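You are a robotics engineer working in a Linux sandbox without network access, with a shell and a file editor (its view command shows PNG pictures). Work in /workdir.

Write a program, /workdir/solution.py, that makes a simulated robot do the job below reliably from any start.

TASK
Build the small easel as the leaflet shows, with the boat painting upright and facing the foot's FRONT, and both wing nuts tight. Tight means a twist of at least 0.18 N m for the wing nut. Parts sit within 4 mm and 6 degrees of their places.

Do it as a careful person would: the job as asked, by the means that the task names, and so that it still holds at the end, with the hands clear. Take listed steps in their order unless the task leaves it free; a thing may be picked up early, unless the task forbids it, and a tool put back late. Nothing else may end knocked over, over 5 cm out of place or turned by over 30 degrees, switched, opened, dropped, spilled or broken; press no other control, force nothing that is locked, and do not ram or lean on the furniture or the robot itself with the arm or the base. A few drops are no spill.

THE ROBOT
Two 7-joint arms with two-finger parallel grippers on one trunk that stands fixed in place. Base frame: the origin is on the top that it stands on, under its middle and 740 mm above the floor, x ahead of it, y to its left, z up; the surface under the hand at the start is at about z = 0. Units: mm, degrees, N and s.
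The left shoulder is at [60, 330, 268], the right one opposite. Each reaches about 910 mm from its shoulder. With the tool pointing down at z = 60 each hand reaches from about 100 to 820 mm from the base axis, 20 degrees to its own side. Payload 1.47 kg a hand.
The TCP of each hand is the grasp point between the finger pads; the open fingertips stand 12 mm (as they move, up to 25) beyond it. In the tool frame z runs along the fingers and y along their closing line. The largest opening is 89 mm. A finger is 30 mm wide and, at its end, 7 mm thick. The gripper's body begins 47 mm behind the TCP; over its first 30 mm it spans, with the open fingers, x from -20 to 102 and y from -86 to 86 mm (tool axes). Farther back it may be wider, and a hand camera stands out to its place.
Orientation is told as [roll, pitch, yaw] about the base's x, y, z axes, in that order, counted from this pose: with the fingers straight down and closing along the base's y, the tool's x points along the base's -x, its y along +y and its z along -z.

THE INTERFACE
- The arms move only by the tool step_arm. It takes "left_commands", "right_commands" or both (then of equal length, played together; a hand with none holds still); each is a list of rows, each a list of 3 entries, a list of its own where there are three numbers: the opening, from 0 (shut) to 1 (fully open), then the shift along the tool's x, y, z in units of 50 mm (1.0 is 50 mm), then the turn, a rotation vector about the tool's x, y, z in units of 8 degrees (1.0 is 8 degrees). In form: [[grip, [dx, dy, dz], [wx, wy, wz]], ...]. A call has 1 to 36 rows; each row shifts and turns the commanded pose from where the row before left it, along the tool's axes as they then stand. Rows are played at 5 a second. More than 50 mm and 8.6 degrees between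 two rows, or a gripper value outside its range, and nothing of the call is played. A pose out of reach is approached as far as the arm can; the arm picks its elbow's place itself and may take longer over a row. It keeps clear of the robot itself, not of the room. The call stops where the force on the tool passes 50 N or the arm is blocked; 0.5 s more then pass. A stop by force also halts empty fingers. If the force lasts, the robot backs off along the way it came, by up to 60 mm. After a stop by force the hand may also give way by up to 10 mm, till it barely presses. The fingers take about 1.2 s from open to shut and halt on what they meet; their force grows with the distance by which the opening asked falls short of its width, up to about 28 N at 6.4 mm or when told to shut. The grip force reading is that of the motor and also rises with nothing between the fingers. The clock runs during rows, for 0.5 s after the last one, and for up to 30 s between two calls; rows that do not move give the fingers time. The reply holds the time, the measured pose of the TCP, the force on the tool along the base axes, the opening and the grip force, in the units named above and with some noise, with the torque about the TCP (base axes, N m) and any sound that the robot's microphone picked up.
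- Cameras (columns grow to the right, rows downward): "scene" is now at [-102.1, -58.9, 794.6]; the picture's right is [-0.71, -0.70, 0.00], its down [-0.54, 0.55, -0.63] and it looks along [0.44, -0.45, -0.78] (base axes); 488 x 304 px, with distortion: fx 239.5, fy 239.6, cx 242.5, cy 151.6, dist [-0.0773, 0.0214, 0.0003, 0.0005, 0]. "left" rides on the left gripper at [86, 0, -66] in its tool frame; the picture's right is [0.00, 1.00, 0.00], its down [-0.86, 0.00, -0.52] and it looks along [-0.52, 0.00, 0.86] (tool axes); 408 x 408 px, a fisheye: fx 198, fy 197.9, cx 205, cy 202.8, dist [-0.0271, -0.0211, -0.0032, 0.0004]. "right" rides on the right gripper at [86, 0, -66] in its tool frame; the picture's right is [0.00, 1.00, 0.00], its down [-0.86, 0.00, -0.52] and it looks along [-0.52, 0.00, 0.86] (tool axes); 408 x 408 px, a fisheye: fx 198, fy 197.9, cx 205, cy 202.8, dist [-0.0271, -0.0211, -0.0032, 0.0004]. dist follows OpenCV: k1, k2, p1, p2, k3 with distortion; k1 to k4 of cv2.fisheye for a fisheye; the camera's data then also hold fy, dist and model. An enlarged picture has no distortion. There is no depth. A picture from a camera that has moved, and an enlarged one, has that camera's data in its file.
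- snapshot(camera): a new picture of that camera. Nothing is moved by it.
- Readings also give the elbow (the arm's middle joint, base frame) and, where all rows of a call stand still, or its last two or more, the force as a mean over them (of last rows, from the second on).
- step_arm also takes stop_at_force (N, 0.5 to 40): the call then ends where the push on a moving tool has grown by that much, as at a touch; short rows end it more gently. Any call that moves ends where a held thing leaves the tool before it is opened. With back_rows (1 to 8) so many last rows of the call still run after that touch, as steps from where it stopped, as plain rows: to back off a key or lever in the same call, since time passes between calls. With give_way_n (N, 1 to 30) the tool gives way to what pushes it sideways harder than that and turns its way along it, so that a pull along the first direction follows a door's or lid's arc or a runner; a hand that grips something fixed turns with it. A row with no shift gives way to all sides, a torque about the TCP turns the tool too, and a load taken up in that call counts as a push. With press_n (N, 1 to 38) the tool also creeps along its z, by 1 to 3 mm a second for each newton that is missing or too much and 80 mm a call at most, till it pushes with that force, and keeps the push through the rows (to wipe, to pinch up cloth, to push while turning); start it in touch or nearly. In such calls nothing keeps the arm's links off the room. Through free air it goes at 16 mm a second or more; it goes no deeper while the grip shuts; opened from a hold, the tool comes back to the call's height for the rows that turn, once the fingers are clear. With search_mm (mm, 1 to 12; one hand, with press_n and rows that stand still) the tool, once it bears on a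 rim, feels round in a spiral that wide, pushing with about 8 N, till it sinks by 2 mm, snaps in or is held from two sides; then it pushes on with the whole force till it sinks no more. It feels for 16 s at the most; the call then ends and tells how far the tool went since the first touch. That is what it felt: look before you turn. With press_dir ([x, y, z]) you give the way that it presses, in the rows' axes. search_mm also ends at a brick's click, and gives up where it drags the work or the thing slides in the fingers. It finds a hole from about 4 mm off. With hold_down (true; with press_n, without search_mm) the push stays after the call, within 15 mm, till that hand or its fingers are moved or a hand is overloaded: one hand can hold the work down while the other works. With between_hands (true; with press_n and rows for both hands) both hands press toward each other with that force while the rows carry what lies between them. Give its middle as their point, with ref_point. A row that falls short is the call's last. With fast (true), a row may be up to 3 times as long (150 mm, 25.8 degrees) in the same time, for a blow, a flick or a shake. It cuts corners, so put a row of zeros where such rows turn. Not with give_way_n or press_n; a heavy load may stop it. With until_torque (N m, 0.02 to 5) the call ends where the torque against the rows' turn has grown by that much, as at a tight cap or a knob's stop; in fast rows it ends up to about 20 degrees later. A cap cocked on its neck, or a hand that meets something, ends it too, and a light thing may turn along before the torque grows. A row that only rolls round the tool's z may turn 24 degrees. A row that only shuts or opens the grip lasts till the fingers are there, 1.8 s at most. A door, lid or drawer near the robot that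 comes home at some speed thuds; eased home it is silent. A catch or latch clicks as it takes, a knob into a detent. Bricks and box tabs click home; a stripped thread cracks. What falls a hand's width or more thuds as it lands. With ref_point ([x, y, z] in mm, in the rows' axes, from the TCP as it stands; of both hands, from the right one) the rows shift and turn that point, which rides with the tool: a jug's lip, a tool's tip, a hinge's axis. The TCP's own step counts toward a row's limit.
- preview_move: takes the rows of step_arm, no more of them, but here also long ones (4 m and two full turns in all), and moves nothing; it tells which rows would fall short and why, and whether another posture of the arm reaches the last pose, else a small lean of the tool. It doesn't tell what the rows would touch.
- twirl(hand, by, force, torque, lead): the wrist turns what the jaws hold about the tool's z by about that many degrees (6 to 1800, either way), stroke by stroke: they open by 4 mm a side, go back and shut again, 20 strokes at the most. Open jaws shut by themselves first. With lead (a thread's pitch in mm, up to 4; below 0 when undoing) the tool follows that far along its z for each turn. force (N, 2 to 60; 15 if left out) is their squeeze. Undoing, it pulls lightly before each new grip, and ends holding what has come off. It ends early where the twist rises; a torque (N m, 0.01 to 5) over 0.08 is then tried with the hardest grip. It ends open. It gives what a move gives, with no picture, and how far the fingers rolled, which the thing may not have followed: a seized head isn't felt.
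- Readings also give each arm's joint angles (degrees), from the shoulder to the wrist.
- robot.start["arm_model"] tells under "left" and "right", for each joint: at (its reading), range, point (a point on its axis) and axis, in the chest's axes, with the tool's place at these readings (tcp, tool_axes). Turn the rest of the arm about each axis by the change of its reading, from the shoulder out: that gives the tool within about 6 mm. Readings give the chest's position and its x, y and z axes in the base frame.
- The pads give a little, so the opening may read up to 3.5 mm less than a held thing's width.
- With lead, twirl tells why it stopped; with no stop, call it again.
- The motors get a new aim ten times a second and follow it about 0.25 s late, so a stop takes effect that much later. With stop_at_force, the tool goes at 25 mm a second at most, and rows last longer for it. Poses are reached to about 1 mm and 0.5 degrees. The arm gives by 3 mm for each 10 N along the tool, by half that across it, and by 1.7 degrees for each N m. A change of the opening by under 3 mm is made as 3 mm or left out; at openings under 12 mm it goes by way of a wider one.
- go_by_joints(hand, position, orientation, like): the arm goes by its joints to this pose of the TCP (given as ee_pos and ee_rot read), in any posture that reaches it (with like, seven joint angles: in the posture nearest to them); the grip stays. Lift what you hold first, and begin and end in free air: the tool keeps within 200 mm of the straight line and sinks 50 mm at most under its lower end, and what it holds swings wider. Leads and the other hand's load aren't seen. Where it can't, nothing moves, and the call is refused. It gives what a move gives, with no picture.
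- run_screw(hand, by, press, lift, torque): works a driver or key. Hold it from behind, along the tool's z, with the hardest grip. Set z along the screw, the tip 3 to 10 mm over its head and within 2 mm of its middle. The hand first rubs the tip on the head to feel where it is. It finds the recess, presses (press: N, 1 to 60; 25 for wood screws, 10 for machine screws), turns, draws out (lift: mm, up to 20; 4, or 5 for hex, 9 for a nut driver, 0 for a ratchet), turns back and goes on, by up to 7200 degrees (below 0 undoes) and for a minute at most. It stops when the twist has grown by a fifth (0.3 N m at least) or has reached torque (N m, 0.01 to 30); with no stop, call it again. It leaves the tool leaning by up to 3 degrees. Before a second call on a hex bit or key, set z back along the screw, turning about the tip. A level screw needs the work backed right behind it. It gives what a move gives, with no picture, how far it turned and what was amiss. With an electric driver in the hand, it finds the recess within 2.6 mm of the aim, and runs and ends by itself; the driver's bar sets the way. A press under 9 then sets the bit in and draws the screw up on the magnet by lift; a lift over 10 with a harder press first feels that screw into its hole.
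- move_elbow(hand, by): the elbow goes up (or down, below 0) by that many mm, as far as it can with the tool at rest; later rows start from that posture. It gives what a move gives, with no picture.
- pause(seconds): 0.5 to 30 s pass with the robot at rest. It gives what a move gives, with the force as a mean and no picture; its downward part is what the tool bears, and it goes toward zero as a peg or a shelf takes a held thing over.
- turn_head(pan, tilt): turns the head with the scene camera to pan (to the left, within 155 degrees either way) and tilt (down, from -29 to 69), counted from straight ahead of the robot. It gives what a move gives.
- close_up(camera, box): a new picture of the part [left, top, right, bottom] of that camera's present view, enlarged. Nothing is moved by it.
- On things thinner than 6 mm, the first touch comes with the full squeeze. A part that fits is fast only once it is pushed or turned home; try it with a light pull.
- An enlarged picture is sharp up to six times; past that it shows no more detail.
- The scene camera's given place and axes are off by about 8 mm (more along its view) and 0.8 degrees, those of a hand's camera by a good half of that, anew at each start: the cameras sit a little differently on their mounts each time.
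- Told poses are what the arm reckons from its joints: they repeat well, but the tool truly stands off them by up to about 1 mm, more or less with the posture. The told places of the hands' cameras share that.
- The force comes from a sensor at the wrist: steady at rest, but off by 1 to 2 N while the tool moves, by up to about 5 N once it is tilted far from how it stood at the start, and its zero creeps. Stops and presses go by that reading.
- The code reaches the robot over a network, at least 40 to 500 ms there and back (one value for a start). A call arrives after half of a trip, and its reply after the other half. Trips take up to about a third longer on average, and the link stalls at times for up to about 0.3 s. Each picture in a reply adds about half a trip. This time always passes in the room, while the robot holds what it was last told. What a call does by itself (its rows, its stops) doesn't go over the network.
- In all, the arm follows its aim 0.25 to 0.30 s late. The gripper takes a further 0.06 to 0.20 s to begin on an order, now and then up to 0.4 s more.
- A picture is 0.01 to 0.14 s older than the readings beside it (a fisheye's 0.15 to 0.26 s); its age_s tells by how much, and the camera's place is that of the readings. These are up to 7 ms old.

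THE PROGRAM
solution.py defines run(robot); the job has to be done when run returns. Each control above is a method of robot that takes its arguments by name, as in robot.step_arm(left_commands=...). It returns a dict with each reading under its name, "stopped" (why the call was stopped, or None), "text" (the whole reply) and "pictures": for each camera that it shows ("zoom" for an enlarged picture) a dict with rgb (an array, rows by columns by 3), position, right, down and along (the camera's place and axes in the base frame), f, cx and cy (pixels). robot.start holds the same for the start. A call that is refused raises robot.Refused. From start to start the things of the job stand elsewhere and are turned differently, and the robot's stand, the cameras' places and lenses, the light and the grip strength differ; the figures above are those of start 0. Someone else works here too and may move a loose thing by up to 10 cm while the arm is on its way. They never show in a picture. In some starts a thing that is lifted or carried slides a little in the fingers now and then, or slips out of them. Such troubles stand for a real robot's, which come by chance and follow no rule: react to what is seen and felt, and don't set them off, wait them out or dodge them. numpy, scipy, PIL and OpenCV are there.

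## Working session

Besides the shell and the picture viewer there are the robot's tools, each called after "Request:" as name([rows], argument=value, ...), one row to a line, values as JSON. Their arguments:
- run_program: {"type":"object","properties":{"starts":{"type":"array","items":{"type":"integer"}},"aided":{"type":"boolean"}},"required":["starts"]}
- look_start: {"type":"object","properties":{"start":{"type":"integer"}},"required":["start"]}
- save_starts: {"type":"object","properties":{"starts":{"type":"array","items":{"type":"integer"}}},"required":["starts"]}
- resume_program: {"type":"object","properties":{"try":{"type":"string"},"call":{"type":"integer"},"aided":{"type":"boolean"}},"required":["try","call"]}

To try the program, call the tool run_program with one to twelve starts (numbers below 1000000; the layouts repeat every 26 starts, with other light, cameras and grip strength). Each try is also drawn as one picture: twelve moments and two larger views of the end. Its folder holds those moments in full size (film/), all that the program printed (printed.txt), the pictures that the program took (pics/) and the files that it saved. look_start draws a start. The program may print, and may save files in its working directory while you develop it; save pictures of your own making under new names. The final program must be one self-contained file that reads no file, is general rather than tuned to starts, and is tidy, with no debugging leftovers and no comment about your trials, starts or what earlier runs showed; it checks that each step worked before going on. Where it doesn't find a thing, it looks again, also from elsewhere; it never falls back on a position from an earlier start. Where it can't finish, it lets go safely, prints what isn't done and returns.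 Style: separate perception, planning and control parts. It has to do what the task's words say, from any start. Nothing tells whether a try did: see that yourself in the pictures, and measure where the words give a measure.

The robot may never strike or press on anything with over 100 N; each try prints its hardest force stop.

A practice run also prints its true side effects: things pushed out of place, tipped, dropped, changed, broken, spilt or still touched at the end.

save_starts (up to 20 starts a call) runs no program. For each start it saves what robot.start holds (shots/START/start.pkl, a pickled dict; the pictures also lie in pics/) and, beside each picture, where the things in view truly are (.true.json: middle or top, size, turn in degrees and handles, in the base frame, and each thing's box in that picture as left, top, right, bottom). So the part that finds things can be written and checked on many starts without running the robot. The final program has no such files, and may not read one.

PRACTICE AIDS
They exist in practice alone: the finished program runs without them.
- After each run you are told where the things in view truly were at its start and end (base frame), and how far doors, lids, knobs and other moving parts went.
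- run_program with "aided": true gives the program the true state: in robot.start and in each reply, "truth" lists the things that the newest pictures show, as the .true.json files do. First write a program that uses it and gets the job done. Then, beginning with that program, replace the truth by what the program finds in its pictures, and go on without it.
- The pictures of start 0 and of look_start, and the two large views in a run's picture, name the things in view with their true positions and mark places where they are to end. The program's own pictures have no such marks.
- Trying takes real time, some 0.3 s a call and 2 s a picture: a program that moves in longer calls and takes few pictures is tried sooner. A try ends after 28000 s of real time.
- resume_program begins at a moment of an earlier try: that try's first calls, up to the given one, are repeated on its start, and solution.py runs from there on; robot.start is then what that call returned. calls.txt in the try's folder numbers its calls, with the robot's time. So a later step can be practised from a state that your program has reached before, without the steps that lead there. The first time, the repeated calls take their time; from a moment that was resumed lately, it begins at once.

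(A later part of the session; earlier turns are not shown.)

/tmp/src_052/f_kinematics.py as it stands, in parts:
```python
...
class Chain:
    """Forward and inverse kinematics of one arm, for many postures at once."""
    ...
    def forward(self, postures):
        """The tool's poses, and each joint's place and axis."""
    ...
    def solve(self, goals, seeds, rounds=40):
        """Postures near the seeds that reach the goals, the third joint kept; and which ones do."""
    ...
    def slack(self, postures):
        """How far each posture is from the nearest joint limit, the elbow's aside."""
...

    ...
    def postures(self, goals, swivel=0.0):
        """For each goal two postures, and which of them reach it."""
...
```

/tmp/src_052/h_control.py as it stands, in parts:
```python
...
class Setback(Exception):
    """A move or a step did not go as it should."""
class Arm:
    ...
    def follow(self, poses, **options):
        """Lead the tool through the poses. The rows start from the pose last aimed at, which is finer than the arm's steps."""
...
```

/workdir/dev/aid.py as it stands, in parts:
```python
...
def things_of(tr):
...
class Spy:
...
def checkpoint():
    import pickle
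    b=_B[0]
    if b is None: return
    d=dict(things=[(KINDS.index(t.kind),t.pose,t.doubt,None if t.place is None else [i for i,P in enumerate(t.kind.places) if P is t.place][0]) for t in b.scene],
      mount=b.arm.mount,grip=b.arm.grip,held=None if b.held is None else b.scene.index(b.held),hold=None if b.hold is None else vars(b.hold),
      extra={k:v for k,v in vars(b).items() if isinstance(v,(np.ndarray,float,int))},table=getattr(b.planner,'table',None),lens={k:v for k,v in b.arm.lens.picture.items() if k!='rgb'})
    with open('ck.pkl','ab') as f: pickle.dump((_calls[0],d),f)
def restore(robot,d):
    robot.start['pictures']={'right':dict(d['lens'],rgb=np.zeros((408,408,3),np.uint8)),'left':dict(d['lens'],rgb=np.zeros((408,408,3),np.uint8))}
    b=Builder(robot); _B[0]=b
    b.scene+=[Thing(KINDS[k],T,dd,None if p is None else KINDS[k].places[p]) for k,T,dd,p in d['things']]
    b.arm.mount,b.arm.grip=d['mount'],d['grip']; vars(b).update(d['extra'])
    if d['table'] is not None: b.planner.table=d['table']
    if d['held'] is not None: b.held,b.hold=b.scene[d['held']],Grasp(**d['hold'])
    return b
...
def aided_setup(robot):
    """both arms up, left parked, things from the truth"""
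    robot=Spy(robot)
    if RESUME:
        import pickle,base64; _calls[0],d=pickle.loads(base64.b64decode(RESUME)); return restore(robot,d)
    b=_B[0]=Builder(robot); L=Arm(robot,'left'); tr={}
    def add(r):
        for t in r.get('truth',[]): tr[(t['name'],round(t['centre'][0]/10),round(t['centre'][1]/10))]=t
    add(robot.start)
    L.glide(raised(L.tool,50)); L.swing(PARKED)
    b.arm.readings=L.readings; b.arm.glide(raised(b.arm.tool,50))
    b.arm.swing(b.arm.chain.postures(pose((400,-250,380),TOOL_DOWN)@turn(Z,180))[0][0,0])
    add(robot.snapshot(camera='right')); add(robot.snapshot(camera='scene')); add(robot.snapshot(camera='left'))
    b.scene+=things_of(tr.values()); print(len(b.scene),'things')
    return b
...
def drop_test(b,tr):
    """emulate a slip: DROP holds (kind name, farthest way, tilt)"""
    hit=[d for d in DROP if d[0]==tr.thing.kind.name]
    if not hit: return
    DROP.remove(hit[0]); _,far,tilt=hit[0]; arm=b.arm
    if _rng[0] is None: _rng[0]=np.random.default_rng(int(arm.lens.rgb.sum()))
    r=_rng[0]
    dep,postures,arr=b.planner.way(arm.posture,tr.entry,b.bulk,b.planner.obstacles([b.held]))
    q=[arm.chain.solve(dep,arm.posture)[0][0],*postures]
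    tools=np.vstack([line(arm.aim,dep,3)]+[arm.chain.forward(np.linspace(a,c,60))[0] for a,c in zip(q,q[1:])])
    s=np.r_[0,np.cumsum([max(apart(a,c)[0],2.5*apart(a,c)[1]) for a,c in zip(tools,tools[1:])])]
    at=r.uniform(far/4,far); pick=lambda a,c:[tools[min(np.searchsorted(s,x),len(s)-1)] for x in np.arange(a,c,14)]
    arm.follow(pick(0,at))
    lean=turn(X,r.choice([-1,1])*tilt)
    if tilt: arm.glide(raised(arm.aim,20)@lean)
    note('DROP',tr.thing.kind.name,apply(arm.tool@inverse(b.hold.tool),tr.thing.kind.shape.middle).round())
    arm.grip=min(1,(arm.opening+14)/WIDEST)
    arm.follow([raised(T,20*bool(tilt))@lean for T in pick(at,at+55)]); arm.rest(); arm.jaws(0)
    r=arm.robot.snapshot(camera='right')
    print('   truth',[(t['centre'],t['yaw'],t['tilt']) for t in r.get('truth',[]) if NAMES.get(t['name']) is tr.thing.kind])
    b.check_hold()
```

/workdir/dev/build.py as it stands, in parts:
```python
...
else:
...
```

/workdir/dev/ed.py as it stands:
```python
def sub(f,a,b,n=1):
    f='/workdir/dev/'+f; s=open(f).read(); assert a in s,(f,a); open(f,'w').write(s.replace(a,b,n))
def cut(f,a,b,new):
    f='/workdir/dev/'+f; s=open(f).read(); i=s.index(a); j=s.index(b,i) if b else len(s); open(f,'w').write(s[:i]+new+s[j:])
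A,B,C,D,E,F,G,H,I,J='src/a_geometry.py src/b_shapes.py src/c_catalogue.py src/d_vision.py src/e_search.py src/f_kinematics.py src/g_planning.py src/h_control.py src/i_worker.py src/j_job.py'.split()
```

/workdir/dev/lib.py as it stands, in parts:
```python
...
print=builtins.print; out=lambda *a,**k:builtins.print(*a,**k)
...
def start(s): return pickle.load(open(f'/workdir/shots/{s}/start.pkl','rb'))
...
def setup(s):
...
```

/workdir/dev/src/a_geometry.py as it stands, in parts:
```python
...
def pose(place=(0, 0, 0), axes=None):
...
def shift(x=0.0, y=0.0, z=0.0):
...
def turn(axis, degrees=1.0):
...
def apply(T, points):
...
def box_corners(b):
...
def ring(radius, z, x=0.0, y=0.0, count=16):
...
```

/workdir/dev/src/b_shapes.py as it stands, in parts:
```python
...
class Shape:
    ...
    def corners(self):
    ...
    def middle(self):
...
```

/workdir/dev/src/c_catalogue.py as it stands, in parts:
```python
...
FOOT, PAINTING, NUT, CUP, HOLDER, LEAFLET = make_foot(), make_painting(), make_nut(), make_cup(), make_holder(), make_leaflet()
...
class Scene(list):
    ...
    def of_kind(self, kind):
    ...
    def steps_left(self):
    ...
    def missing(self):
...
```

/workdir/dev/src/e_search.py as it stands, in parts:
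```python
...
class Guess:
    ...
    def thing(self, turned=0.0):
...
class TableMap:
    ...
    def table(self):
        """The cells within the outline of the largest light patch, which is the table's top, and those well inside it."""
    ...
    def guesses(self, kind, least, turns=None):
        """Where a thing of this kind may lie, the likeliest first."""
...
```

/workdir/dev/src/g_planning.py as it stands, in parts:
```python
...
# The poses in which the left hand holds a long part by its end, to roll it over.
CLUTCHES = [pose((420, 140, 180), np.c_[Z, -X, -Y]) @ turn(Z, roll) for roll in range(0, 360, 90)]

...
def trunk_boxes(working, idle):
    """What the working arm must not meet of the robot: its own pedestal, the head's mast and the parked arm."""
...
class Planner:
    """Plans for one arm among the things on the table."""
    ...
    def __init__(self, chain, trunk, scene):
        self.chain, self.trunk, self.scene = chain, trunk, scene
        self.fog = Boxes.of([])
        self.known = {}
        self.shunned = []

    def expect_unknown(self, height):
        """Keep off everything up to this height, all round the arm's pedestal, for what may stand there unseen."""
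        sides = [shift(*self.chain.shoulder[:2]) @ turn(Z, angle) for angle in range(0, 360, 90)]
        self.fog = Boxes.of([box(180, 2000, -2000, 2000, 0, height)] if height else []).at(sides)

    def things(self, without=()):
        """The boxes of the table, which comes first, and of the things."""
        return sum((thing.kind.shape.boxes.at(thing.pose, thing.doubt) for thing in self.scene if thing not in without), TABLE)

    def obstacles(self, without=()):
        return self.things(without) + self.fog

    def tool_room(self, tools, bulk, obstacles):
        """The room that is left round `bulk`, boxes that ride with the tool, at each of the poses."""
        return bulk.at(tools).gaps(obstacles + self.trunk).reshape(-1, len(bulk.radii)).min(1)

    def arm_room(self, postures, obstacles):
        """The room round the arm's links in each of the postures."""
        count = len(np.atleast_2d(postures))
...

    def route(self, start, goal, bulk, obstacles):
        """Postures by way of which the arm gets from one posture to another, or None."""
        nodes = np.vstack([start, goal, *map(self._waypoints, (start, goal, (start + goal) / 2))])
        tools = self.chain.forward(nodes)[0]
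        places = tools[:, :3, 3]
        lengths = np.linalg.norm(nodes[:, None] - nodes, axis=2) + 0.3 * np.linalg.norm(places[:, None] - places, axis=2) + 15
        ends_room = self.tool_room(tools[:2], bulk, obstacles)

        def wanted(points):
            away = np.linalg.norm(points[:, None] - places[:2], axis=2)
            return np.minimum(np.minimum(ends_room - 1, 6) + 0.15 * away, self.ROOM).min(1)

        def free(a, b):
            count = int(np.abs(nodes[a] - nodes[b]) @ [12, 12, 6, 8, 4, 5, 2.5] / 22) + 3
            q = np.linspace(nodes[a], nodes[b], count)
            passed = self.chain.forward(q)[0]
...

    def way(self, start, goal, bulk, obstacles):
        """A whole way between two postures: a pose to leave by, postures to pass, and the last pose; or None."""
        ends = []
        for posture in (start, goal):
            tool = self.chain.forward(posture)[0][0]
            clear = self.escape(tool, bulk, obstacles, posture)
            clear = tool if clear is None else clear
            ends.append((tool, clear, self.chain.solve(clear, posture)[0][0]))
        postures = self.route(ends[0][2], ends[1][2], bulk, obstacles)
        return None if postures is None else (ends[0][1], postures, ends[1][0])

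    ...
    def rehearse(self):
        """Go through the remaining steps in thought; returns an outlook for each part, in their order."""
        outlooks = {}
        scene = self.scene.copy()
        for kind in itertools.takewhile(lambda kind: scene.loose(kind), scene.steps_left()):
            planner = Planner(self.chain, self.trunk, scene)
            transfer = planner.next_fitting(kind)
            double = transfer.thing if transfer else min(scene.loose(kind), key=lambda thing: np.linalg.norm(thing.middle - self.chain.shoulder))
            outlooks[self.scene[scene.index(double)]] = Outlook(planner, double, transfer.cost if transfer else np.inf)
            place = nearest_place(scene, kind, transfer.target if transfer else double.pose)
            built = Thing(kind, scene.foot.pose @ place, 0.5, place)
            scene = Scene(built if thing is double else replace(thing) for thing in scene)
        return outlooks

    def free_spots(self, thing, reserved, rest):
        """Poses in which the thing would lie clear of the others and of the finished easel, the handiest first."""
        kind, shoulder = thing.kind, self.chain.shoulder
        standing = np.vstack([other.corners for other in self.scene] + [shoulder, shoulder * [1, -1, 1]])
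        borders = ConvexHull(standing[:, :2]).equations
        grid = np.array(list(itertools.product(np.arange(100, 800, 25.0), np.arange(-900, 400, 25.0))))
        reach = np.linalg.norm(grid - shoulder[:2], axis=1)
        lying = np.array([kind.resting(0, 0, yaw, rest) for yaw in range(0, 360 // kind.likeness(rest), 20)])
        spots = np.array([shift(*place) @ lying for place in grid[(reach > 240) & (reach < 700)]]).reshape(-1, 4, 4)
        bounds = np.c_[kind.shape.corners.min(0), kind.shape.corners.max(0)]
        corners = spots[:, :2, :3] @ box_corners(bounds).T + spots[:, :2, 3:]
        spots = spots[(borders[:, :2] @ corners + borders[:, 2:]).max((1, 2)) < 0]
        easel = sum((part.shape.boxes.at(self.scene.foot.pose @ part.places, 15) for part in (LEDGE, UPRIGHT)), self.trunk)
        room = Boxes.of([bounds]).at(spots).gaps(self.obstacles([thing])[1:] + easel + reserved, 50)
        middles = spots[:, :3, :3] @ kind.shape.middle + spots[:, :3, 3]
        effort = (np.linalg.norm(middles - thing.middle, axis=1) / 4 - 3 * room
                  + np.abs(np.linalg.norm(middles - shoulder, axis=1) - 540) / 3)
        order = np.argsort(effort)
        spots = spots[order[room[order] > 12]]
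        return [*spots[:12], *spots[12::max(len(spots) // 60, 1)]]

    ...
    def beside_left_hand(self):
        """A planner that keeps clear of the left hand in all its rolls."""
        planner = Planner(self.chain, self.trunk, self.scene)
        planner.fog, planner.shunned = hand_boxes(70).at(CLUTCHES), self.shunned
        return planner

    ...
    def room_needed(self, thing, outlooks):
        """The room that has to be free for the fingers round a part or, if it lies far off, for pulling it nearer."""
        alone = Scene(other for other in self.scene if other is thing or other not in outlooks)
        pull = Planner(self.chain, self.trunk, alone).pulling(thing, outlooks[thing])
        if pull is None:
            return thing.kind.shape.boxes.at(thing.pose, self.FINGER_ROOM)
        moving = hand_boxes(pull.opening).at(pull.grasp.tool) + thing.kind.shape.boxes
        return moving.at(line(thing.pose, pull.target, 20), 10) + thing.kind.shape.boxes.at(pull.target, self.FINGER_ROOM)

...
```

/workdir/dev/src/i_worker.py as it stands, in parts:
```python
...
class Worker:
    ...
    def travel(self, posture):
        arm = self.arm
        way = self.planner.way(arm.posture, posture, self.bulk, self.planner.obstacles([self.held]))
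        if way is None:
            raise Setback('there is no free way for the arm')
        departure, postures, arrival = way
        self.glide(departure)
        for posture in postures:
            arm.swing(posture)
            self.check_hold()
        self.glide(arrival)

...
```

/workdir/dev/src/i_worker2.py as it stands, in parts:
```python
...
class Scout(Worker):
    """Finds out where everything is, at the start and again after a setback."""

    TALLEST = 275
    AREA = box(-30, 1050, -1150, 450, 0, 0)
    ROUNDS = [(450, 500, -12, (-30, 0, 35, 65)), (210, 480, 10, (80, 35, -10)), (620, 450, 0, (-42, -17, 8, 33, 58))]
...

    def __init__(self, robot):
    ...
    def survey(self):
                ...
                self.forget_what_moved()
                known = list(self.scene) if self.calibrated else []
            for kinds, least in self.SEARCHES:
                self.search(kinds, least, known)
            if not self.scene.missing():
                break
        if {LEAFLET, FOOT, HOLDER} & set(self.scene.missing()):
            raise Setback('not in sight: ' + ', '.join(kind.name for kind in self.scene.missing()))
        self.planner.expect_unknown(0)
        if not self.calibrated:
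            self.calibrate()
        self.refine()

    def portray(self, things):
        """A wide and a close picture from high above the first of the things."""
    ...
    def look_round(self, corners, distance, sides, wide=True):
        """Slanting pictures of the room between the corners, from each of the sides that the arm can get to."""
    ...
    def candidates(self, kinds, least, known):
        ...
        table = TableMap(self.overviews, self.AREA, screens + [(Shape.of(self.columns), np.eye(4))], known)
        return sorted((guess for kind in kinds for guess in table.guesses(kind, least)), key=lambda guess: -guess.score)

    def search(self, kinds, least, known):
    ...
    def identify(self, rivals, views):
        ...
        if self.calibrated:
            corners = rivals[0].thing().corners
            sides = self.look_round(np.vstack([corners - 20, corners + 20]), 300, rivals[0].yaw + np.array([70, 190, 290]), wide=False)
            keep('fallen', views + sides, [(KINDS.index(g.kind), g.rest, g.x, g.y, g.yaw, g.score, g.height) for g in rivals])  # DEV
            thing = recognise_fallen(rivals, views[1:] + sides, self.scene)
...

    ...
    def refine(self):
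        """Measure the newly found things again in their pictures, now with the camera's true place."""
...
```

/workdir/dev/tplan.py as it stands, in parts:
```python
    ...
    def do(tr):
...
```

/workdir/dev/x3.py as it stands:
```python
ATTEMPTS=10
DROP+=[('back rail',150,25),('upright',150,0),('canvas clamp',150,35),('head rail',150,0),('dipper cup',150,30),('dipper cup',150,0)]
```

```bash
cd /workdir/dev; cat layouts.py | head -40; cat lib.py; ls ../runs | tail -12; ls ../shots | tr '\n' ' '
```

```text
import json,pickle,sys,glob
import numpy as np, cv2
def truth(s):
    th={}
    for c in ['scene','left','right']:
        for t in json.load(open(f'/workdir/shots/{s}/pics/000_{c}.true.json'))['things']:
            th[(t['name'],tuple(t['centre']))]=t
    return [th[k] for k in sorted(th)]
if __name__=='__main__':
  tiles=[]
  for s in range(26):
    im=np.full((390,330,3),255,np.uint8)
    P=lambda x,y:(int(130-y*0.22*1.0-20),int(300-x*0.22))
    P=lambda x,y:(int(90-y*0.25),int(300-x*0.25))
    cv2.putText(im,str(s),(5,20),0,0.6,(0,0,0),1)
    for y in(330,-330):
        cv2.circle(im,P(60,y),18,(0,0,0),1)
    for t in truth(s):
        c=np.array(t['centre'][:2]);a=np.radians(t['yaw']);sz=t['size']
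        l,w=sz[0],sz[1]
        if t['tilt']==90: w=sz[2]
        u=np.array([np.cos(a),np.sin(a)]);v=np.array([-u[1],u[0]])
        pts=np.array([P(*(c+i*l/2*u+j*w/2*v)) for i,j in[(1,1),(1,-1),(-1,-1),(-1,1)]])
        col={'easel foot':(0,0,255),'easel upright':(0,160,0),'easel ledge':(255,0,0),'head rail':(0,160,255),'canvas clamp':(255,0,255),'notched back rail':(160,160,0),'leaflet':(128,128,128)}.get(t['name'],(0,0,0))
        cv2.polylines(im,[pts],True,col,1,cv2.LINE_AA)
        if t['name'] in('easel foot','small boat painting','leaflet'): cv2.line(im,P(*c),P(*(c-v*w*.5-v*30)),col,1)
        if t['tilt'] not in (0,) and t['name']!='easel upright': cv2.circle(im,P(*c),2,(0,0,255),-1)
    tiles.append(im[60:330])
    cv2.putText(tiles[-1],str(s),(5,20),0,0.6,(0,0,0),1)
    print(s,[(t['name'][:12],t['tilt']) for t in truth(s) if t['tilt']!=0 and t['name']!='easel upright'],len(truth(s)), [t['size'] for t in truth(s) if t['name'] in('easel foot','small boat painting','easel ledge')],set(t['name'] for t in truth(s))-set(t['name'] for t in truth(0)))
  while len(tiles)%6: tiles.append(tiles[0]*0)
  cv2.imwrite('/workdir/dev/lay.png',np.vstack([np.hstack(tiles[i:i+6]) for i in range(0,len(tiles),6)]))
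import glob as _g
for _f in sorted(_g.glob('/workdir/dev/src/*.py')): exec(compile(open(_f).read(),_f,'exec'))
exec(open('/workdir/dev/aid.py').read())
print=builtins.print; out=lambda *a,**k:builtins.print(*a,**k)
from util import *
import pickle,time
from layouts import truth
def dump(run,n):
    d=pickle.load(open(_g.glob(f'/workdir/runs/{run}*/n{n:03d}_*.pkl')[0],'rb')); d['kind']=KINDS[d['kind']]
    d['views']=[View(p,m,[(hand_shape(round(d['opening'])),T)]) for p,m,T in d['views']]; return d
def start(s): return pickle.load(open(f'/workdir/shots/{s}/start.pkl','rb'))
def worst(pl,tools,bulk,without):
    b=bulk.at(tools); out=[]
    for t in pl.scene:
        if t in without: continue
        g=b.gaps(t.kind.shape.boxes.at(t.pose,t.doubt)); out.append((round(g.min(),1),t.kind.name,int(g.argmin()%len(bulk.radii))))
    for o,n in((pl.trunk,'trunk'),(TABLE,'table')): g=b.gaps(o); out.append((round(g.min(),1),n,int(g.argmin()%len(bulk.radii))))
    return [(float(a),b,c) for a,b,c in sorted(out)[:2]]
def planner(scene,s=0):
    ch=Chain(start(s),'right'); return Planner(ch,trunk_boxes(ch,Chain(start(s),'left')),scene)
def setup(s):
    scene=Scene(things_of(truth(s)))
    for t in scene: t.doubt=5 if t.kind is LEAFLET else 1
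    return scene,planner(scene,s)
def whypick(pl,th,grasps,n=8):
    ob=pl.obstacles([th]); k=0
    for g in sorted(grasps,key=lambda g:g.cost):
        tool=th.pose@g.tool
        if tool[2,2]>-.4: continue
        p=pl.picking(tool,ob,g.width); Q,ok=pl.chain.postures(tool)
        print('  pick %.1f'%g.cost,g.tool[:3,3].round(),'lean %.0f'%np.degrees(np.arcsin(tool[2,0])),p and round(p[2],1),worst(pl,line(raised(tool,55),tool),hand_boxes(g.width+6),[th]),Q[0,0].round(),ok[0,0],pl.arm_room(Q[0,:1],ob).round())
        k+=1
        if k>=n: break
def upto(s,n):
    scene,pl=setup(s); foot=scene.foot
    for kind in LEAFLET_STEPS[:n]:
        th=max(scene.loose(kind),key=lambda t:t.pose[2,2]); th.place=scene.free_places(kind)[0]; th.pose=foot.pose@th.place
    return scene,pl
def topview(scene,extra=(),k=.45,title=''):
    im=np.full((int(950*k),int(1300*k),3),255,np.uint8); P=lambda p:np.c_[(330-p[:,1])*k,(900-p[:,0])*k].astype(np.int32)
    for r in(300,500,700): cv2.circle(im,tuple(P(np.array([[60,-330]]))[0].tolist()),int(r*k),(220,220,220))
    for t in scene:
        for s in t.kind.shape.solids: cv2.polylines(im,[cv2.convexHull(P(apply(t.pose,s)))],True,(0,0,0),1,cv2.LINE_AA)
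    for b,c in extra:
        for F,h in zip(b.frames,b.halves): cv2.polylines(im,[cv2.convexHull(P(apply(F,box_corners(np.c_[-h,h]))))],True,c,1,cv2.LINE_AA)
    cv2.putText(im,title,(5,20),0,.6,(0,0,0)); return im
def ck(run,call=1e9):
    f=open(_g.glob(f'/workdir/runs/{run}*/ck.pkl')[0],'rb'); best=None
    while f.peek(1):
        c,d=pickle.load(f)
        if c<=call: best=d
    scene=Scene(Thing(KINDS[k],T,dd,None if p is None else KINDS[k].places[p]) for k,T,dd,p in best['things'])
    return scene,planner(scene),best
def surveys(): return sorted(_g.glob('/workdir/runs/04[12]_*/survey.pkl'),key=lambda f:int(f.split('start')[1].split('/')[0])%26)
def survey(f,calibrated=False):
    d=pickle.load(open(f,'rb')); m=d['mount'] if calibrated else None
    V=lambda l:[View(p,m,[(hand_shape(89),T)]) for p,T in l]
    d['start']=int(f.split('start')[1].split('/')[0])
    d['inner']=V(d['inner'][-4:]); d['outer']=V(d['outer']); d['close']=[(KINDS[k],T,V(l)) for k,T,l in d['close']]
    d['things']=[Thing(KINDS[k],T) for k,T in d['things']]
    return d
def kept(run,call=None):
    fs=sorted(_g.glob(f'/workdir/runs/{run}*/k*_inspect.pkl')); f=fs[-1] if call is None else [f for f in fs if int(os.path.basename(f)[1:5])<=call][-1]
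    d=pickle.load(open(f,'rb')); scene,pl,c=ck(run,d['call'])
    return scene,[View(p,m,[(hand_shape(round(d['opening'])),T)]) for p,m,T in d['views']]
052_start142
052_start143
052_start144
052_start145
052_start146
052_start147
052_start148
052_start156
053_start0
054_start0
055_start0
055_start1
0 1 10 11 12 13 14 15 16 17 18 19 2 20 21 22 23 24 25 3 4 5 6 7 8 9 
```

View /workdir/dev/lay.png

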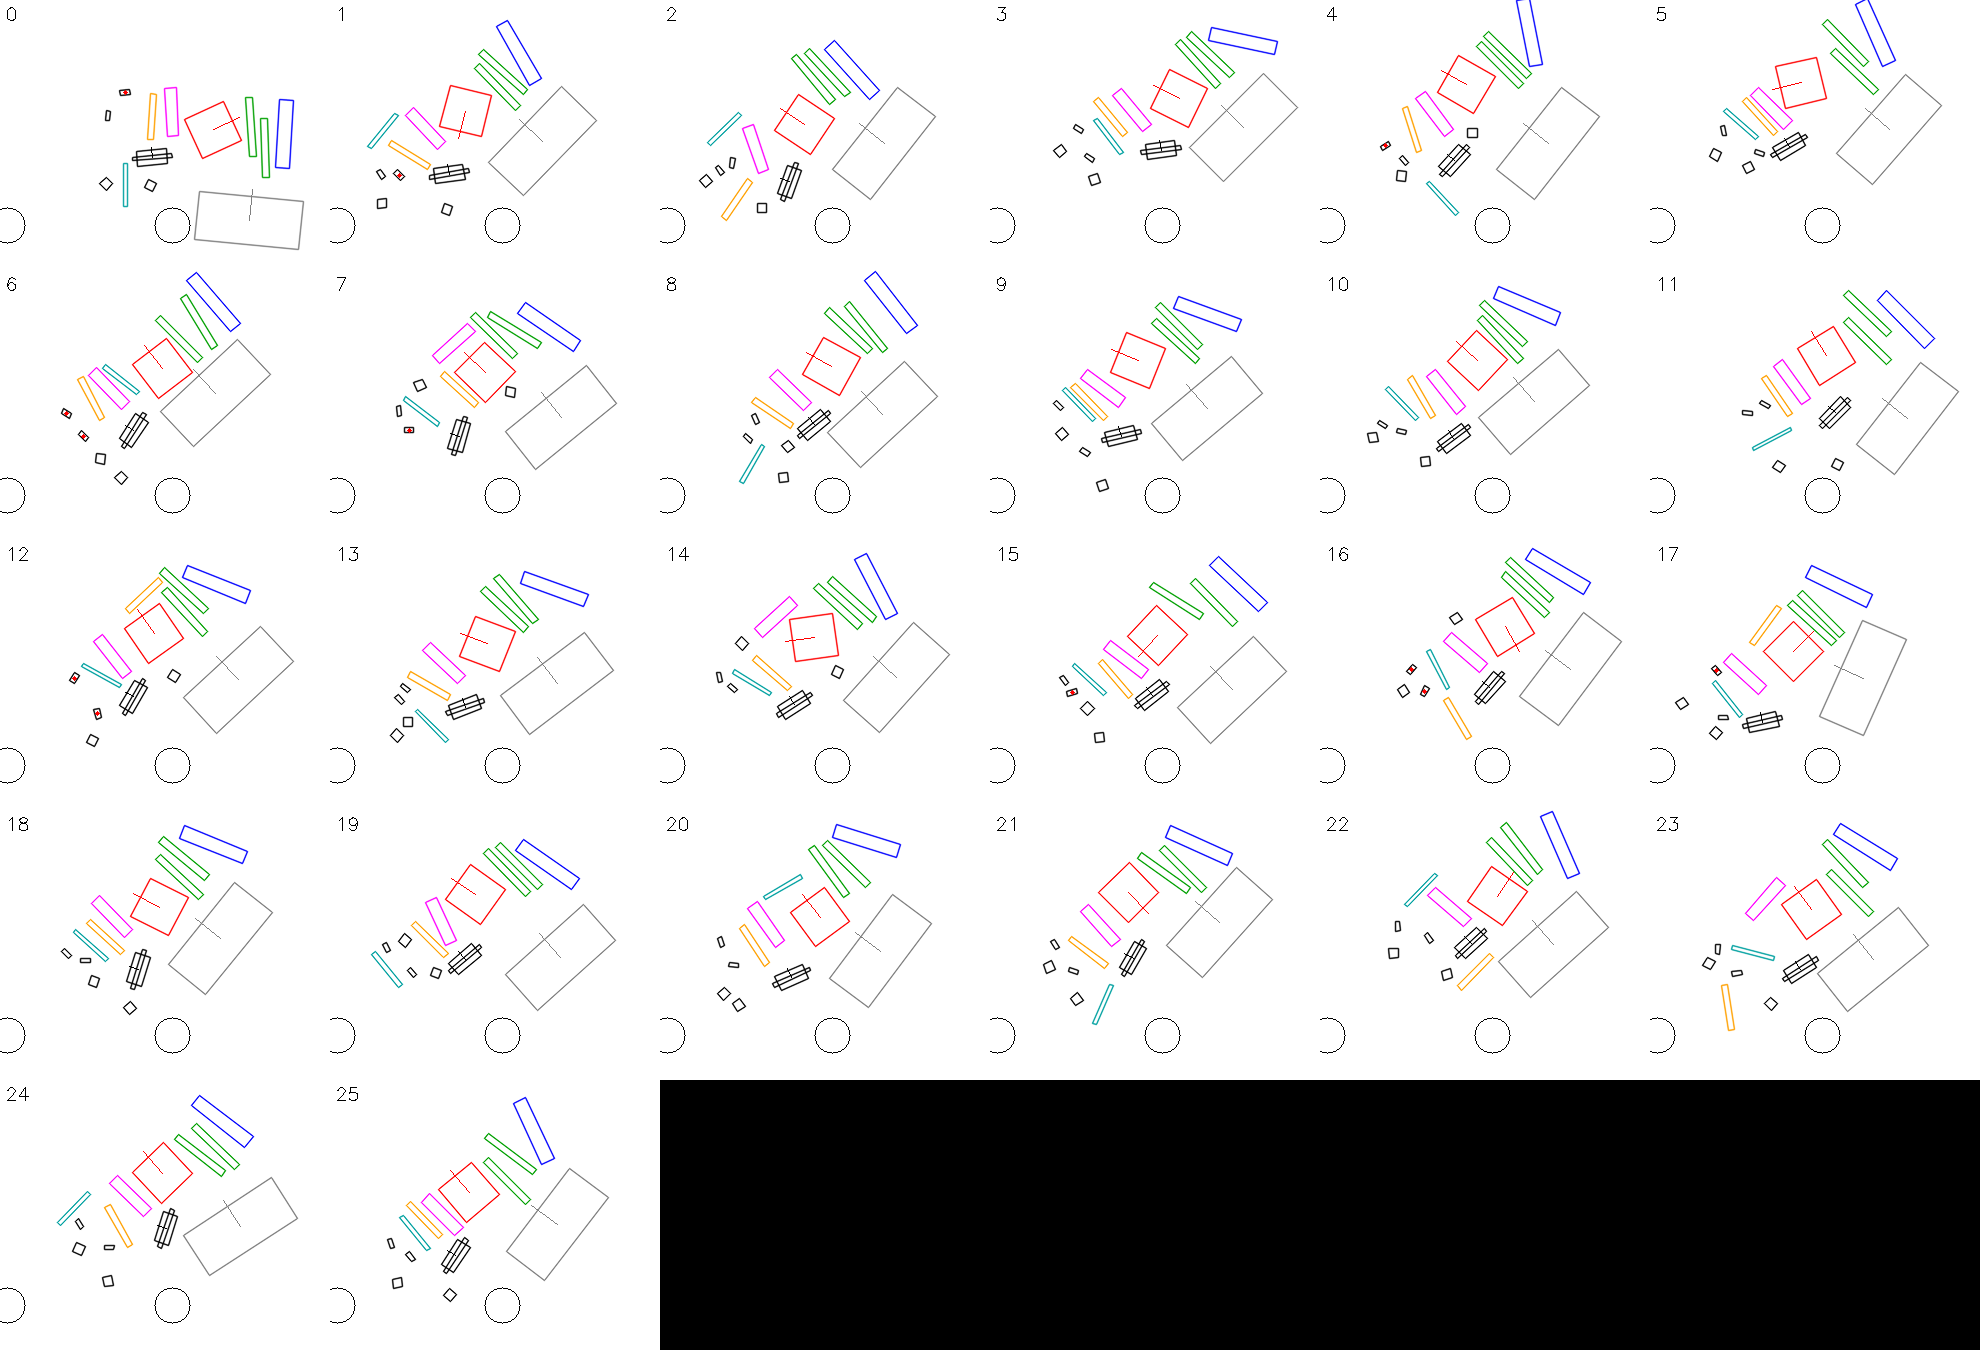

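```bash
cd /workdir/dev; cat > t.py <<'E'
from lib import *
L=Chain(start(0),'left'); R=Chain(start(0),'right')
print(L.limits.T)
for x,y,z,yaw in [(420,140,180,0),(330,60,180,0),(330,60,180,20),(300,60,180,20),(300,20,180,20),(320,40,180,30),(330,20,180,10),(300,0,190,25),(340,40,190,0),(320,60,190,-15)]:
    C=[shift(x,y,z)@turn(Z,yaw)@pose(axes=np.c_[Z,-X,-Y])@turn(Z,r) for r in range(0,360,90)]
    q,ok=L.postures(C); q2,ok2=L.postures([c@shift(z=-80) for c in C])
    print((x,y,z,yaw),q[0,0].round(),q[:,0,6].round(),ok[:,0].all(),L.slack(q[:,0]).round(),'back',q2[0,0].round(),q2[:,0,6].round(),L.slack(q2[:,0]).round())
# how far does a thing lie beyond the hull of the others?
for s in range(26):
    scene,pl=setup(s); w=[]
    for t in scene:
        if t.kind in(LEAFLET,): continue
        H=ConvexHull(np.vstack([o.corners for o in scene if o is not t]+[[60,330,0],[60,-330,0]])[:,:2]).equations
        w.append((round((H[:,:2]@t.middle[:2]+H[:,2]).max()),t.kind.name))
    H=ConvexHull(np.vstack([o.corners for o in scene]+[[60,330,0],[60,-330,0]])[:,:2]).equations
    print(s,max(w),[round((H[:,:2]@p+H[:,2]).max()) for p in([330,60],[300,20],[320,40])],end=' | ')
E
python t.py
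```

```text
[[-175. -116. -175.   -3. -175.  -95. -175.]
 [ 175.  118.  175.  181.  175.  178.  175.]]
(420, 140, 180, 0) [ -10.   16.    0.  141.   81.   94. -157.] [-157.  113.   23.  -67.] True [18. 62. 84. 84.] back [ -22.   19.    0.  137.   69.   99. -157.] [-157.  113.   23.  -67.] [18. 62. 79. 79.]
(330, 60, 180, 0) [   5.    4.    0.  159.   95.   88. -163.] [-163.  107.   17.  -73.] True [12. 68. 80. 80.] back [ -13.    5.    0.  158.   78.   94. -163.] [-163.  107.   17.  -73.] [12. 68. 84. 84.]
(330, 60, 180, 20) [  14.   -8.    0.  173.  123.   82. -168.] [-168.  102.   12.  -78.] True [ 7. 52. 52. 52.] back [ -12.  -14.    0.  179.   97.   88. -165.] [-165.  105.   15.  -75.] [10. 70. 78. 78.]
(300, 60, 180, 20) [  17.  -13.    0.  178.  126.   81. -168.] [-168.  102.   12.  -78.] True [ 7. 49. 49. 49.] back [ -15.  -21.    0. -175.   94.   89. -164.] [-164.  106.   16.  -74.] [11. 69. 81. 81.]
(300, 20, 180, 20) [  30.  -10.    0.  175.  139.   79. -170.] [-170.  100.   10.  -80.] True [ 5. 36. 36. 36.] back [   5.  -22.    0. -174.  114.   83. -165.] [-165.  105.   15.  -75.] [10. 61. 61. 61.]
(320, 40, 180, 30) [  32.  -13.    0.  177.  151.   77. -173.] [-173.   97.    7.  -83.] True [ 2. 24. 24. 24.] back [  13.  -35.    0. -168.  131.   75. -163.] [-163.  107.   17.  -73.] [12. 44. 44. 44.]
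(330, 20, 180, 10) [  19.   -0.    0.  164.  118.   82. -166.] [-166.  104.   14.  -76.] True [ 9. 57. 57. 57.] back [  -2.   -4.    0.  169.   97.   88. -165.] [-165.  105.   15.  -75.] [10. 70. 78. 78.]
(300, 0, 190, 25) [  41.  -13.    0.  174.  155.   73. -172.] [-172.   98.    8.  -82.] True [ 3. 20. 20. 20.] back [  27.  -35.    0. -171.  139.   70. -164.] [-164.  106.   16.  -74.] [11. 36. 35. 35.]
(340, 40, 190, 0) [  10.    3.    0.  157.   99.   87. -160.] [-160.  110.   20.  -70.] True [15. 65. 76. 76.] back [  -8.    3.    0.  157.   82.   93. -160.] [-160.  110.   20.  -70.] [15. 65. 85. 85.]
(320, 60, 190, -15) [   5.    9.    0.  149.   80.   94. -158.] [-158.  112.   22.  -68.] True [17. 63. 84. 84.] back [  -9.   12.    0.  144.   67.  100. -158.] [-158.  112.   22.  -68.] [17. 63. 78. 78.]
0 (43, 'wing nut') [-34, -84, -55] | 1 (54, 'ledge') [-143, -193, -165] | 2 (47, 'back rail') [-120, -169, -141] | 3 (75, 'ledge') [-49, -99, -71] | 4 (99, 'ledge') [-82, -132, -104] | 5 (69, 'ledge') [-98, -148, -121] | 6 (54, 'ledge') [-90, -140, -112] | 7 (61, 'ledge') [-72, -122, -94] | 8 (119, 'ledge') [-28, -78, -50] | 9 (79, 'ledge') [-87, -137, -110] | 10 (79, 'ledge') [-107, -156, -129] | 11 (70, 'ledge') [-22, -71, -43] | 12 (55, 'ledge') [-67, -117, -89] | 13 (78, 'ledge') [-55, -105, -77] | 14 (54, 'ledge') [-106, -156, -129] | 15 (106, 'ledge') [-61, -111, -83] | 16 (72, 'ledge') [-33, -83, -55] | 17 (82, 'ledge') [-123, -173, -144] | 18 (83, 'ledge') [-83, -132, -105] | 19 (44, 'ledge') [-130, -180, -151] | 20 (96, 'ledge') [-113, -162, -135] | 21 (44, 'ledge') [-99, -148, -121] | 22 (89, 'ledge') [-96, -146, -118] | 23 (84, 'ledge') [-79, -129, -101] | 24 (69, 'ledge') [-89, -139, -111] | 25 (82, 'ledge') [-69, -119, -92] | 
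```

```bash
cd /workdir/dev; cat > t2.py <<'E'
from ed import *
K='src/i_worker2.py'
sub(G,"pose((420, 140, 180), np.c_[Z, -X, -Y])","pose((335, 55, 190), np.c_[Z, -X, -Y])")
sub(G,'''        self.shunned = []

''','''        self.shunned = []
        self.ground = np.vstack([ring(60, 0, *chain.shoulder[:2] * [1, side]) for side in (1, -1)])[:, :2]

    def among(self, scene):
        """A planner for the same arm at the same table, with other things on it."""
        planner = Planner(self.chain, self.trunk, scene)
        planner.ground = self.ground
        return planner

    def extend_ground(self):
        """The table is sure to reach from the robot's pedestals to wherever a thing has been seen on it."""
        points = np.vstack([self.ground] + [thing.corners[:, :2] for thing in self.scene])
        self.ground = points[ConvexHull(points).vertices]

    def beyond(self, points):
        """How far the points lie outside the sure part of the table."""
        borders = ConvexHull(self.ground).equations
        return (points[..., :2] @ borders[:, :2].T + borders[:, 2]).max(-1)

''')
sub(G,'''    def route(self, start, goal, bulk, obstacles):
        """Postures by way of which the arm gets from one posture to another, or None."""''','''    def route(self, start, goal, bulk, obstacles, laden):
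        """Postures by way of which the arm gets from one posture to another, or None. A load is kept over the table."""''')
sub(G,'''        ends_room = self.tool_room(tools[:2], bulk, obstacles)
''','''        if laden:
            halfway = self.chain.forward((nodes[:, None] + nodes).reshape(-1, 7) / 2)[0][:, :3, 3].reshape(len(nodes), -1, 3)
            outside = np.maximum(self.beyond(halfway), np.add.outer(*[self.beyond(places) / 2] * 2))
            lengths *= 1 + np.maximum(outside + 40, 0) / 40
        ends_room = self.tool_room(tools[:2], bulk, obstacles)
''')
sub(G,"def way(self, start, goal, bulk, obstacles):","def way(self, start, goal, bulk, obstacles, laden=False):")
sub(G,"self.route(ends[0][2], ends[1][2], bulk, obstacles)","self.route(ends[0][2], ends[1][2], bulk, obstacles, laden)")
sub(G,"            planner = Planner(self.chain, self.trunk, scene)\n            transfer","            planner = self.among(scene)\n            transfer")
sub(G,'''        standing = np.vstack([other.corners for other in self.scene] + [shoulder, shoulder * [1, -1, 1]])
        borders = ConvexHull(standing[:, :2]).equations
''','')
sub(G,'''        corners = spots[:, :2, :3] @ box_corners(bounds).T + spots[:, :2, 3:]
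        spots = spots[(borders[:, :2] @ corners + borders[:, 2:]).max((1, 2)) < 0]
''','''        corners = box_corners(bounds) @ spots[:, :3, :3].transpose(0, 2, 1) + spots[:, None, :3, 3]
        spots = spots[self.beyond(corners).max(1) < 0]
''')
sub(G,"planner = Planner(self.chain, self.trunk, self.scene)\n        planner.fog","planner = self.among(self.scene)\n        planner.fog")
sub(G,"pull = Planner(self.chain, self.trunk, alone).pulling","pull = self.among(alone).pulling")
sub(I,"self.bulk, self.planner.obstacles([self.held]))\n        if way is None","self.bulk, self.planner.obstacles([self.held]), bool(self.held))\n        if way is None")
sub(K,"    TALLEST = 275\n","    TALLEST, TALLEST_LOOSE = 275, 135\n")
sub(K,'''                known = list(self.scene) if self.calibrated else []
''','''                known = list(self.scene) if self.calibrated else []
                self.planner.expect_unknown(self.TALLEST_LOOSE if self.calibrated else self.TALLEST)
''')
cut(K,"        if {LEAFLET, FOOT, HOLDER} & set","        self.planner.expect_unknown(0)\n",'''        if {LEAFLET, FOOT, HOLDER, PAINTING} - set(self.scene.steps_left()[:1]) & set(self.scene.missing()):
            lacking = ', '.join(kind.name for kind in self.scene.missing())
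            if not self.scene.of_kind(PAINTING):
                self.scene[:] = [thing for thing in self.scene if thing.kind is not HOLDER]
            raise Setback(f'not in sight: {lacking}')
''')
sub(K,"        self.refine()\n","        self.refine()\n        self.planner.extend_ground()\n")
sub(K,'''        return sorted((guess for kind in kinds for guess in table.guesses(kind, least)), key=lambda guess: -guess.score)
''','''        guesses = [guess for kind in kinds for guess in table.guesses(kind, least)]
        for guess in guesses if self.calibrated else ():
            guess.score *= min(1, 1 - self.planner.beyond(guess.thing().middle) / 250)
        return sorted((guess for guess in guesses if guess.score > least / 2), key=lambda guess: -guess.score)
''')
sub(K,'''            corners = rivals[0].thing().corners
            sides = self.look_round(np.vstack([corners - 20, corners + 20]), 300, rivals[0].yaw + np.array([70, 190, 290]), wide=False)
''','''            guessed = rivals[0].thing()
            ways = [way for way in rivals[0].yaw + np.array([70, 290, 190, 110, 250, 10])
                    if self.planner.beyond(guessed.middle - apply(turn(Z, way), 250 * X)) < 80]
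            sides = self.look_round(np.vstack([guessed.corners - 20, guessed.corners + 20]), 330, ways[:3], wide=False)
''')
sub('lib.py',"return Planner(ch,trunk_boxes(ch,Chain(start(s),'left')),scene)","pl=Planner(ch,trunk_boxes(ch,Chain(start(s),'left')),scene); pl.extend_ground(); return pl")
sub('aid.py',"b.planner.obstacles([b.held]))\n    q=","b.planner.obstacles([b.held]),True)\n    q=")
sub('aid.py',"table=getattr(b.planner,'table',None)","table=b.planner.ground")
sub('aid.py',"b.planner.table=d['table']","b.planner.ground=d['table']")
sub('aid.py',"b.scene+=things_of(tr.values());","b.scene+=things_of(tr.values()); b.planner.extend_ground();")
sub('aid.py',"    arm.follow(pick(0,at))\n","    if arm.follow(pick(0,at)): raise Setback('harness blocked')\n")
E
python t2.py; cat tplan.py
```

```text
from lib import *
import sys
def one(s):
    t0=time.time()
    scene=Scene(things_of(truth(s))); ch=Chain(start(s),'right'); pl=planner(scene,s)
    for t in scene: t.doubt=5 if t.kind is LEAFLET else 1
    foot=scene.foot; foot.doubt=0.5
    out=f'{s:2d} '; q=np.array([20,0,0,90,0,90,20.])
    def do(tr):
        nonlocal q
        th=tr.thing
        r1=pl.way(q,tr.hover,hand_boxes(tr.opening),pl.obstacles())
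        if tr.entry is None:
            d=apart(th.pose,tr.target)[0]; scene.move(th,tr.target); q=ch.solve(raised(tr.target@tr.grasp.tool,55),tr.hover)[0][0]
            return (th.kind.name[:4] if tr.grasp.closes else 'rake')+f'{d:.0f}:{tr.cost:.1f}'+'!'*(r1 is None)
        bulk=hand_boxes(tr.grasp.width)+th.kind.shape.boxes.at(inverse(tr.grasp.tool))
        r2=pl.way(tr.hover,tr.entry,bulk,pl.obstacles([th]))
        th.pose=tr.target
        e=pl.escape(letting_go(th.kind,tr.grasp,tr.target),hand_boxes(tr.grasp.width+8),pl.obstacles())
        q=ch.solve(e,tr.entry)[0][0]
        return f'{th.kind.name[:4]}:{tr.grasp.cost:.0f}/{tr.cost:.1f}'+''.join('!' if r is None else '' for r in(r1,r2))
    def room():
        o=''
        for _ in range(7):
            tr=pl.preparation()
            if tr is None: break
            o+=' ['+do(tr)+']'
        return o
    out+=room()
    for kind in LEAFLET_STEPS:
        tr=pl.next_fitting(kind)
        if tr is None or tr.cost>8: out+=room(); tr=pl.next_fitting(kind)
        if tr is None:
            out+=f' {kind.name[:4]}:FAIL'; th=scene.loose(kind)[0]; th.place=scene.free_places(kind)[0]; th.pose=foot.pose@th.place; continue
        out+=' '+do(tr); tr.thing.place=nearest_place(scene,kind,tr.target); tr.thing.doubt=.5
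    return out+f' {time.time()-t0:.0f}s'
if __name__=='__main__':
    import multiprocessing as mp
    with mp.Pool(2) as p:
        for o in p.imap(one,list(map(int,sys.argv[1:])) or range(26)): print(o,flush=True)
```

```bash
cd /workdir/dev; python - <<'E'
from ed import *
sub('tplan.py',"        r2=pl.way(tr.hover,tr.entry,bulk,pl.obstacles([th]))\n","""        r2=pl.way(tr.hover,tr.entry,bulk,pl.obstacles([th]),True)
        for k,r in enumerate((pl.way(tr.hover,tr.entry,bulk,pl.obstacles([th])),r2)):
            if r:
                Q=[ch.solve(r[0],tr.hover)[0][0],*r[1]]; P=np.vstack([ch.forward(np.linspace(a,c,20))[0][:,:3,3] for a,c in zip(Q,Q[1:])]); far[k].append(round(pl.beyond(P).max()))
""")
sub('tplan.py',"    def do(tr):","    far=[[],[]]\n    def do(tr):")
sub('tplan.py',"f' {time.time()-t0:.0f}s'","f' {time.time()-t0:.0f}s out {sorted(far[0])[-3:]} {sorted(far[1])[-3:]}'")
E
OMP_NUM_THREADS=1 timeout 570 python tplan.py > tplan.new; cat tplan.new | sed -E 's/ (back|upri|ledg|pain|canv|head|wing|dipp):[0-9]+\/[0-7]\.[0-9]//g'
```

```text
 0  [wing:0/3.0] 37s out [-38, -23, -4] [-38, -23, -4]
 1  [wing:0/2.9] 27s out [-50, -44, -8] [-50, -44, -8]
 2  27s out [-69, -50, -9] [-69, -50, -9]
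 3  [rake90:5.0] 64s out [-59, -50, -33] [-59, -50, -33]
 4  [ledg:2/2.7] [canv:0/0.1] [wing:0/5.6] 59s out [-39, -32, -20] [-39, -39, -20]
 5  [ledg:2/2.3] [foot42:1.6] 84s out [-46, -8, 4] [-47, -46, -28]
 6  [ledg:4/3.9] [wing:0/4.2] [wing:0/2.3] 48s out [-67, -46, 39] [-67, -46, -27]
 7  [head:2/5.1] [wing:0/2.9] 41s out [-35, -28, -27] [-35, -28, -27]
 8  [rake60:5.8] [ledg:1/1.6] 68s out [-41, -20, 10] [-41, -40, -36]
 9  [rake60:2.5] 52s out [-67, -32, 8] [-67, -32, -25]
10  [canv:0/0.2] [rake90:3.0] 82s out [-38, -35, -31] [-38, -31, -31]
11  [rake30:2.7] [ledg:2/2.1] 47s out [-61, -60, -31] [-61, -60, -58]
12  [canv:0/0.3] [wing:0/3.4] [wing:0/5.0] [rake30:2.0] 96s out [-53, -42, -17] [-53, -42, -17]
13  [rake30:3.0] 39s out [-46, -31, -23] [-60, -56, -46]
14  [ledg:1/1.5] 38s out [-26, -24, -22] [-27, -24, -22]
15  [rake30:3.5] [ledg:2/2.3] [wing:0/3.1] 46s out [-47, -24, 7] [-47, -24, -19]
```

```bash
cd /workdir/dev; python build.py x3.py; cat rep.py
```

```text
2729 lines
import sys,glob,re
# rep.py RUN [pattern]: the telling lines of each try's log
pat=sys.argv[2] if len(sys.argv)>2 else 'SETBACK|doubtful|recognise|REFUSED|resync|touch|Not done|The easel'
for d in sorted(glob.glob(f'/workdir/runs/{sys.argv[1]}*'),key=lambda d:int(d.split('start')[1])):
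    try: L=open(d+'/log.txt').read().splitlines()
    except FileNotFoundError: continue
    s=int(d.split('start')[1]); print('==',d.split('/')[-1],'layout',s%26)
    for l in L:
        if re.search(pat,l): print('  ',l[:170])
```

Request:
run_program(starts=[0,1], aided=true)

```text
start 0: the program ran to its end; ended at 2418 s after 1512 calls; force stops 0; side effects: none; picture: runs/056_start0/film.png
truly, at the start (base frame, mm): easel foot middle [441.0, -492.0, 22.0], turned 25.0 degrees; notched back rail middle [219.0, -142.0, 13.0], turned -179.0 degrees; easel upright middle [452.0, -644.0, 7.0], turned 94.0 degrees; dipper cup middle [225.0, -65.0, 16.0], turned 47.0 degrees; easel upright middle [368.0, -701.0, 7.0], turned 92.0 degrees; dipper cup middle [219.0, -243.0, 16.0], turned 154.0 degrees; easel ledge middle [424.0, -778.0, 11.0], turned -3.0 degrees; small boat painting middle [331.0, -249.0, 68.0], turned 95.0 degrees; canvas clamp middle [512.0, -327.0, 11.0], turned -177.0 degrees; head rail middle [493.0, -247.0, 6.0], turned 176.0 degrees; wing nut middle [590.0, -140.0, 9.0], turned 97.0 degrees; wing nut middle [497.0, -73.0, 11.0], turned 175.0 degrees; canvas holder middle [331.0, -249.0, 15.0], turned 95.0 degrees; leaflet middle [78.0, -636.0, 133.0], turned 84.0 degrees
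truly, at the end (base frame, mm): easel foot middle [444.0, -491.0, 22.0], turned 24.0 degrees; notched back rail middle [421.0, -440.0, 17.0], turned 24.0 degrees; easel upright middle [510.0, -467.0, 125.0], turned -158.0 degrees; dipper cup middle [401.0, -175.0, 17.0], turned 37.0 degrees; easel upright middle [382.0, -523.0, 125.0], turned 22.0 degrees; dipper cup middle [233.0, -294.0, 17.0], turned 154.0 degrees; easel ledge middle [451.0, -507.0, 55.0], turned 24.0 degrees; small boat painting middle [453.0, -511.0, 116.0], turned 24.0 degrees; canvas clamp middle [449.0, -503.0, 179.0], turned 24.0 degrees; head rail middle [444.0, -494.0, 227.0], turned -156.0 degrees; wing nut middle [382.0, -523.0, 243.0], turned 34.0 degrees; wing nut middle [509.0, -467.0, 243.0], turned -152.0 degrees; canvas holder middle [331.0, -249.0, 15.0], turned 95.0 degrees
[118] Setback: not in sight: holder, painting.
[192] Setback: not in sight: holder, painting.
[312] Setback: the back rail is not between the fingers.
solution.py:2130: UserWarning: Gimbal lock detected. Setting third angle to zero since it is not possible to uniquely determine all angles.
  self.roll_over(transfer.target)
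[466] Setback: the upright is not between the fingers.
[620] Setback: no loose upright is in sight.
[876] Setback: the canvas clamp is not between the fingers.
[939] Setback: the canvas clamp is not where it was.
[1063] Setback: the head rail is not between the fingers.
[1436] Setback: the dipper cup is not between the fingers.
[1510] Setback: the dipper cup is not between the fingers.
[1512] Not done: the dipper cup is not fitted; the dipper cup is not fitted.

start 1: the program ran to its end; ended at 1158 s after 892 calls; force stops 0; side effects: none; picture: runs/056_start1/film.png
truly, at the start (base frame, mm): easel foot middle [516.0, -183.0, 22.0], turned -104.0 degrees; notched back rail middle [436.0, 148.0, 13.0], turned -39.0 degrees; easel upright middle [612.0, -310.0, 7.0], turned 134.0 degrees; dipper cup middle [122.0, -108.0, 16.0], turned -108.0 degrees; easel upright middle [671.0, -333.0, 7.0], turned 138.0 degrees; dipper cup middle [146.0, 152.0, 16.0], turned 93.0 degrees; easel ledge middle [749.0, -395.0, 11.0], turned -150.0 degrees; small boat painting middle [264.0, -117.0, 68.0], turned 99.0 degrees; canvas clamp middle [446.0, -22.0, 11.0], turned -137.0 degrees; head rail middle [340.0, 43.0, 6.0], turned -122.0 degrees; wing nut middle [263.0, 156.0, 11.0], turned -145.0 degrees; wing nut middle [259.0, 84.0, 9.0], turned -137.0 degrees; leaflet middle [395.0, -489.0, 133.0], turned 136.0 degrees; canvas holder middle [264.0, -117.0, 15.0], turned 99.0 degrees
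truly, at the end (base frame, mm): easel foot middle [516.0, -183.0, 22.0], turned -104.0 degrees; notched back rail middle [497.0, -11.0, 26.0], turned -58.0 degrees; easel upright middle [612.0, -310.0, 7.0], turned 134.0 degrees; dipper cup middle [122.0, -108.0, 16.0], turned -108.0 degrees; easel upright middle [671.0, -333.0, 7.0], turned 138.0 degrees; dipper cup middle [146.0, 152.0, 16.0], turned 93.0 degrees; easel ledge middle [749.0, -395.0, 11.0], turned -150.0 degrees; small boat painting middle [264.0, -117.0, 68.0], turned 99.0 degrees; canvas clamp middle [446.0, -24.0, 12.0], turned -137.0 degrees; head rail middle [247.0, 103.0, 6.0], turned -138.0 degrees; wing nut middle [263.0, 156.0, 11.0], turned -145.0 degrees; wing nut middle [284.0, 30.0, 7.0], turned -148.0 degrees; canvas holder middle [264.0, -117.0, 15.0], turned 99.0 degrees
[114] Setback: the wing nut is not where it was.
[168] Setback: the head rail is not between the fingers.
[214] Setback: the back rail is not between the fingers.
[294] Setback: no loose back rail is in sight.
[384] Setback: no loose back rail is in sight.
[486] Setback: no loose back rail is in sight.
[593] Setback: no loose back rail is in sight.
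[684] Setback: no loose back rail is in sight.
[786] Setback: no loose back rail is in sight.
[892] Setback: no loose back rail is in sight.
[892] Not done: the back rail is not fitted; the upright is not fitted; the upright is not fitted; the ledge is not fitted; the painting is not fitted; the canvas clamp is not fitted; the head rail is not fitted; the wing nut is not fitted; the wing nut is not fitted; the dipper cup is not fitted; the dipper cup is not fitted.
```

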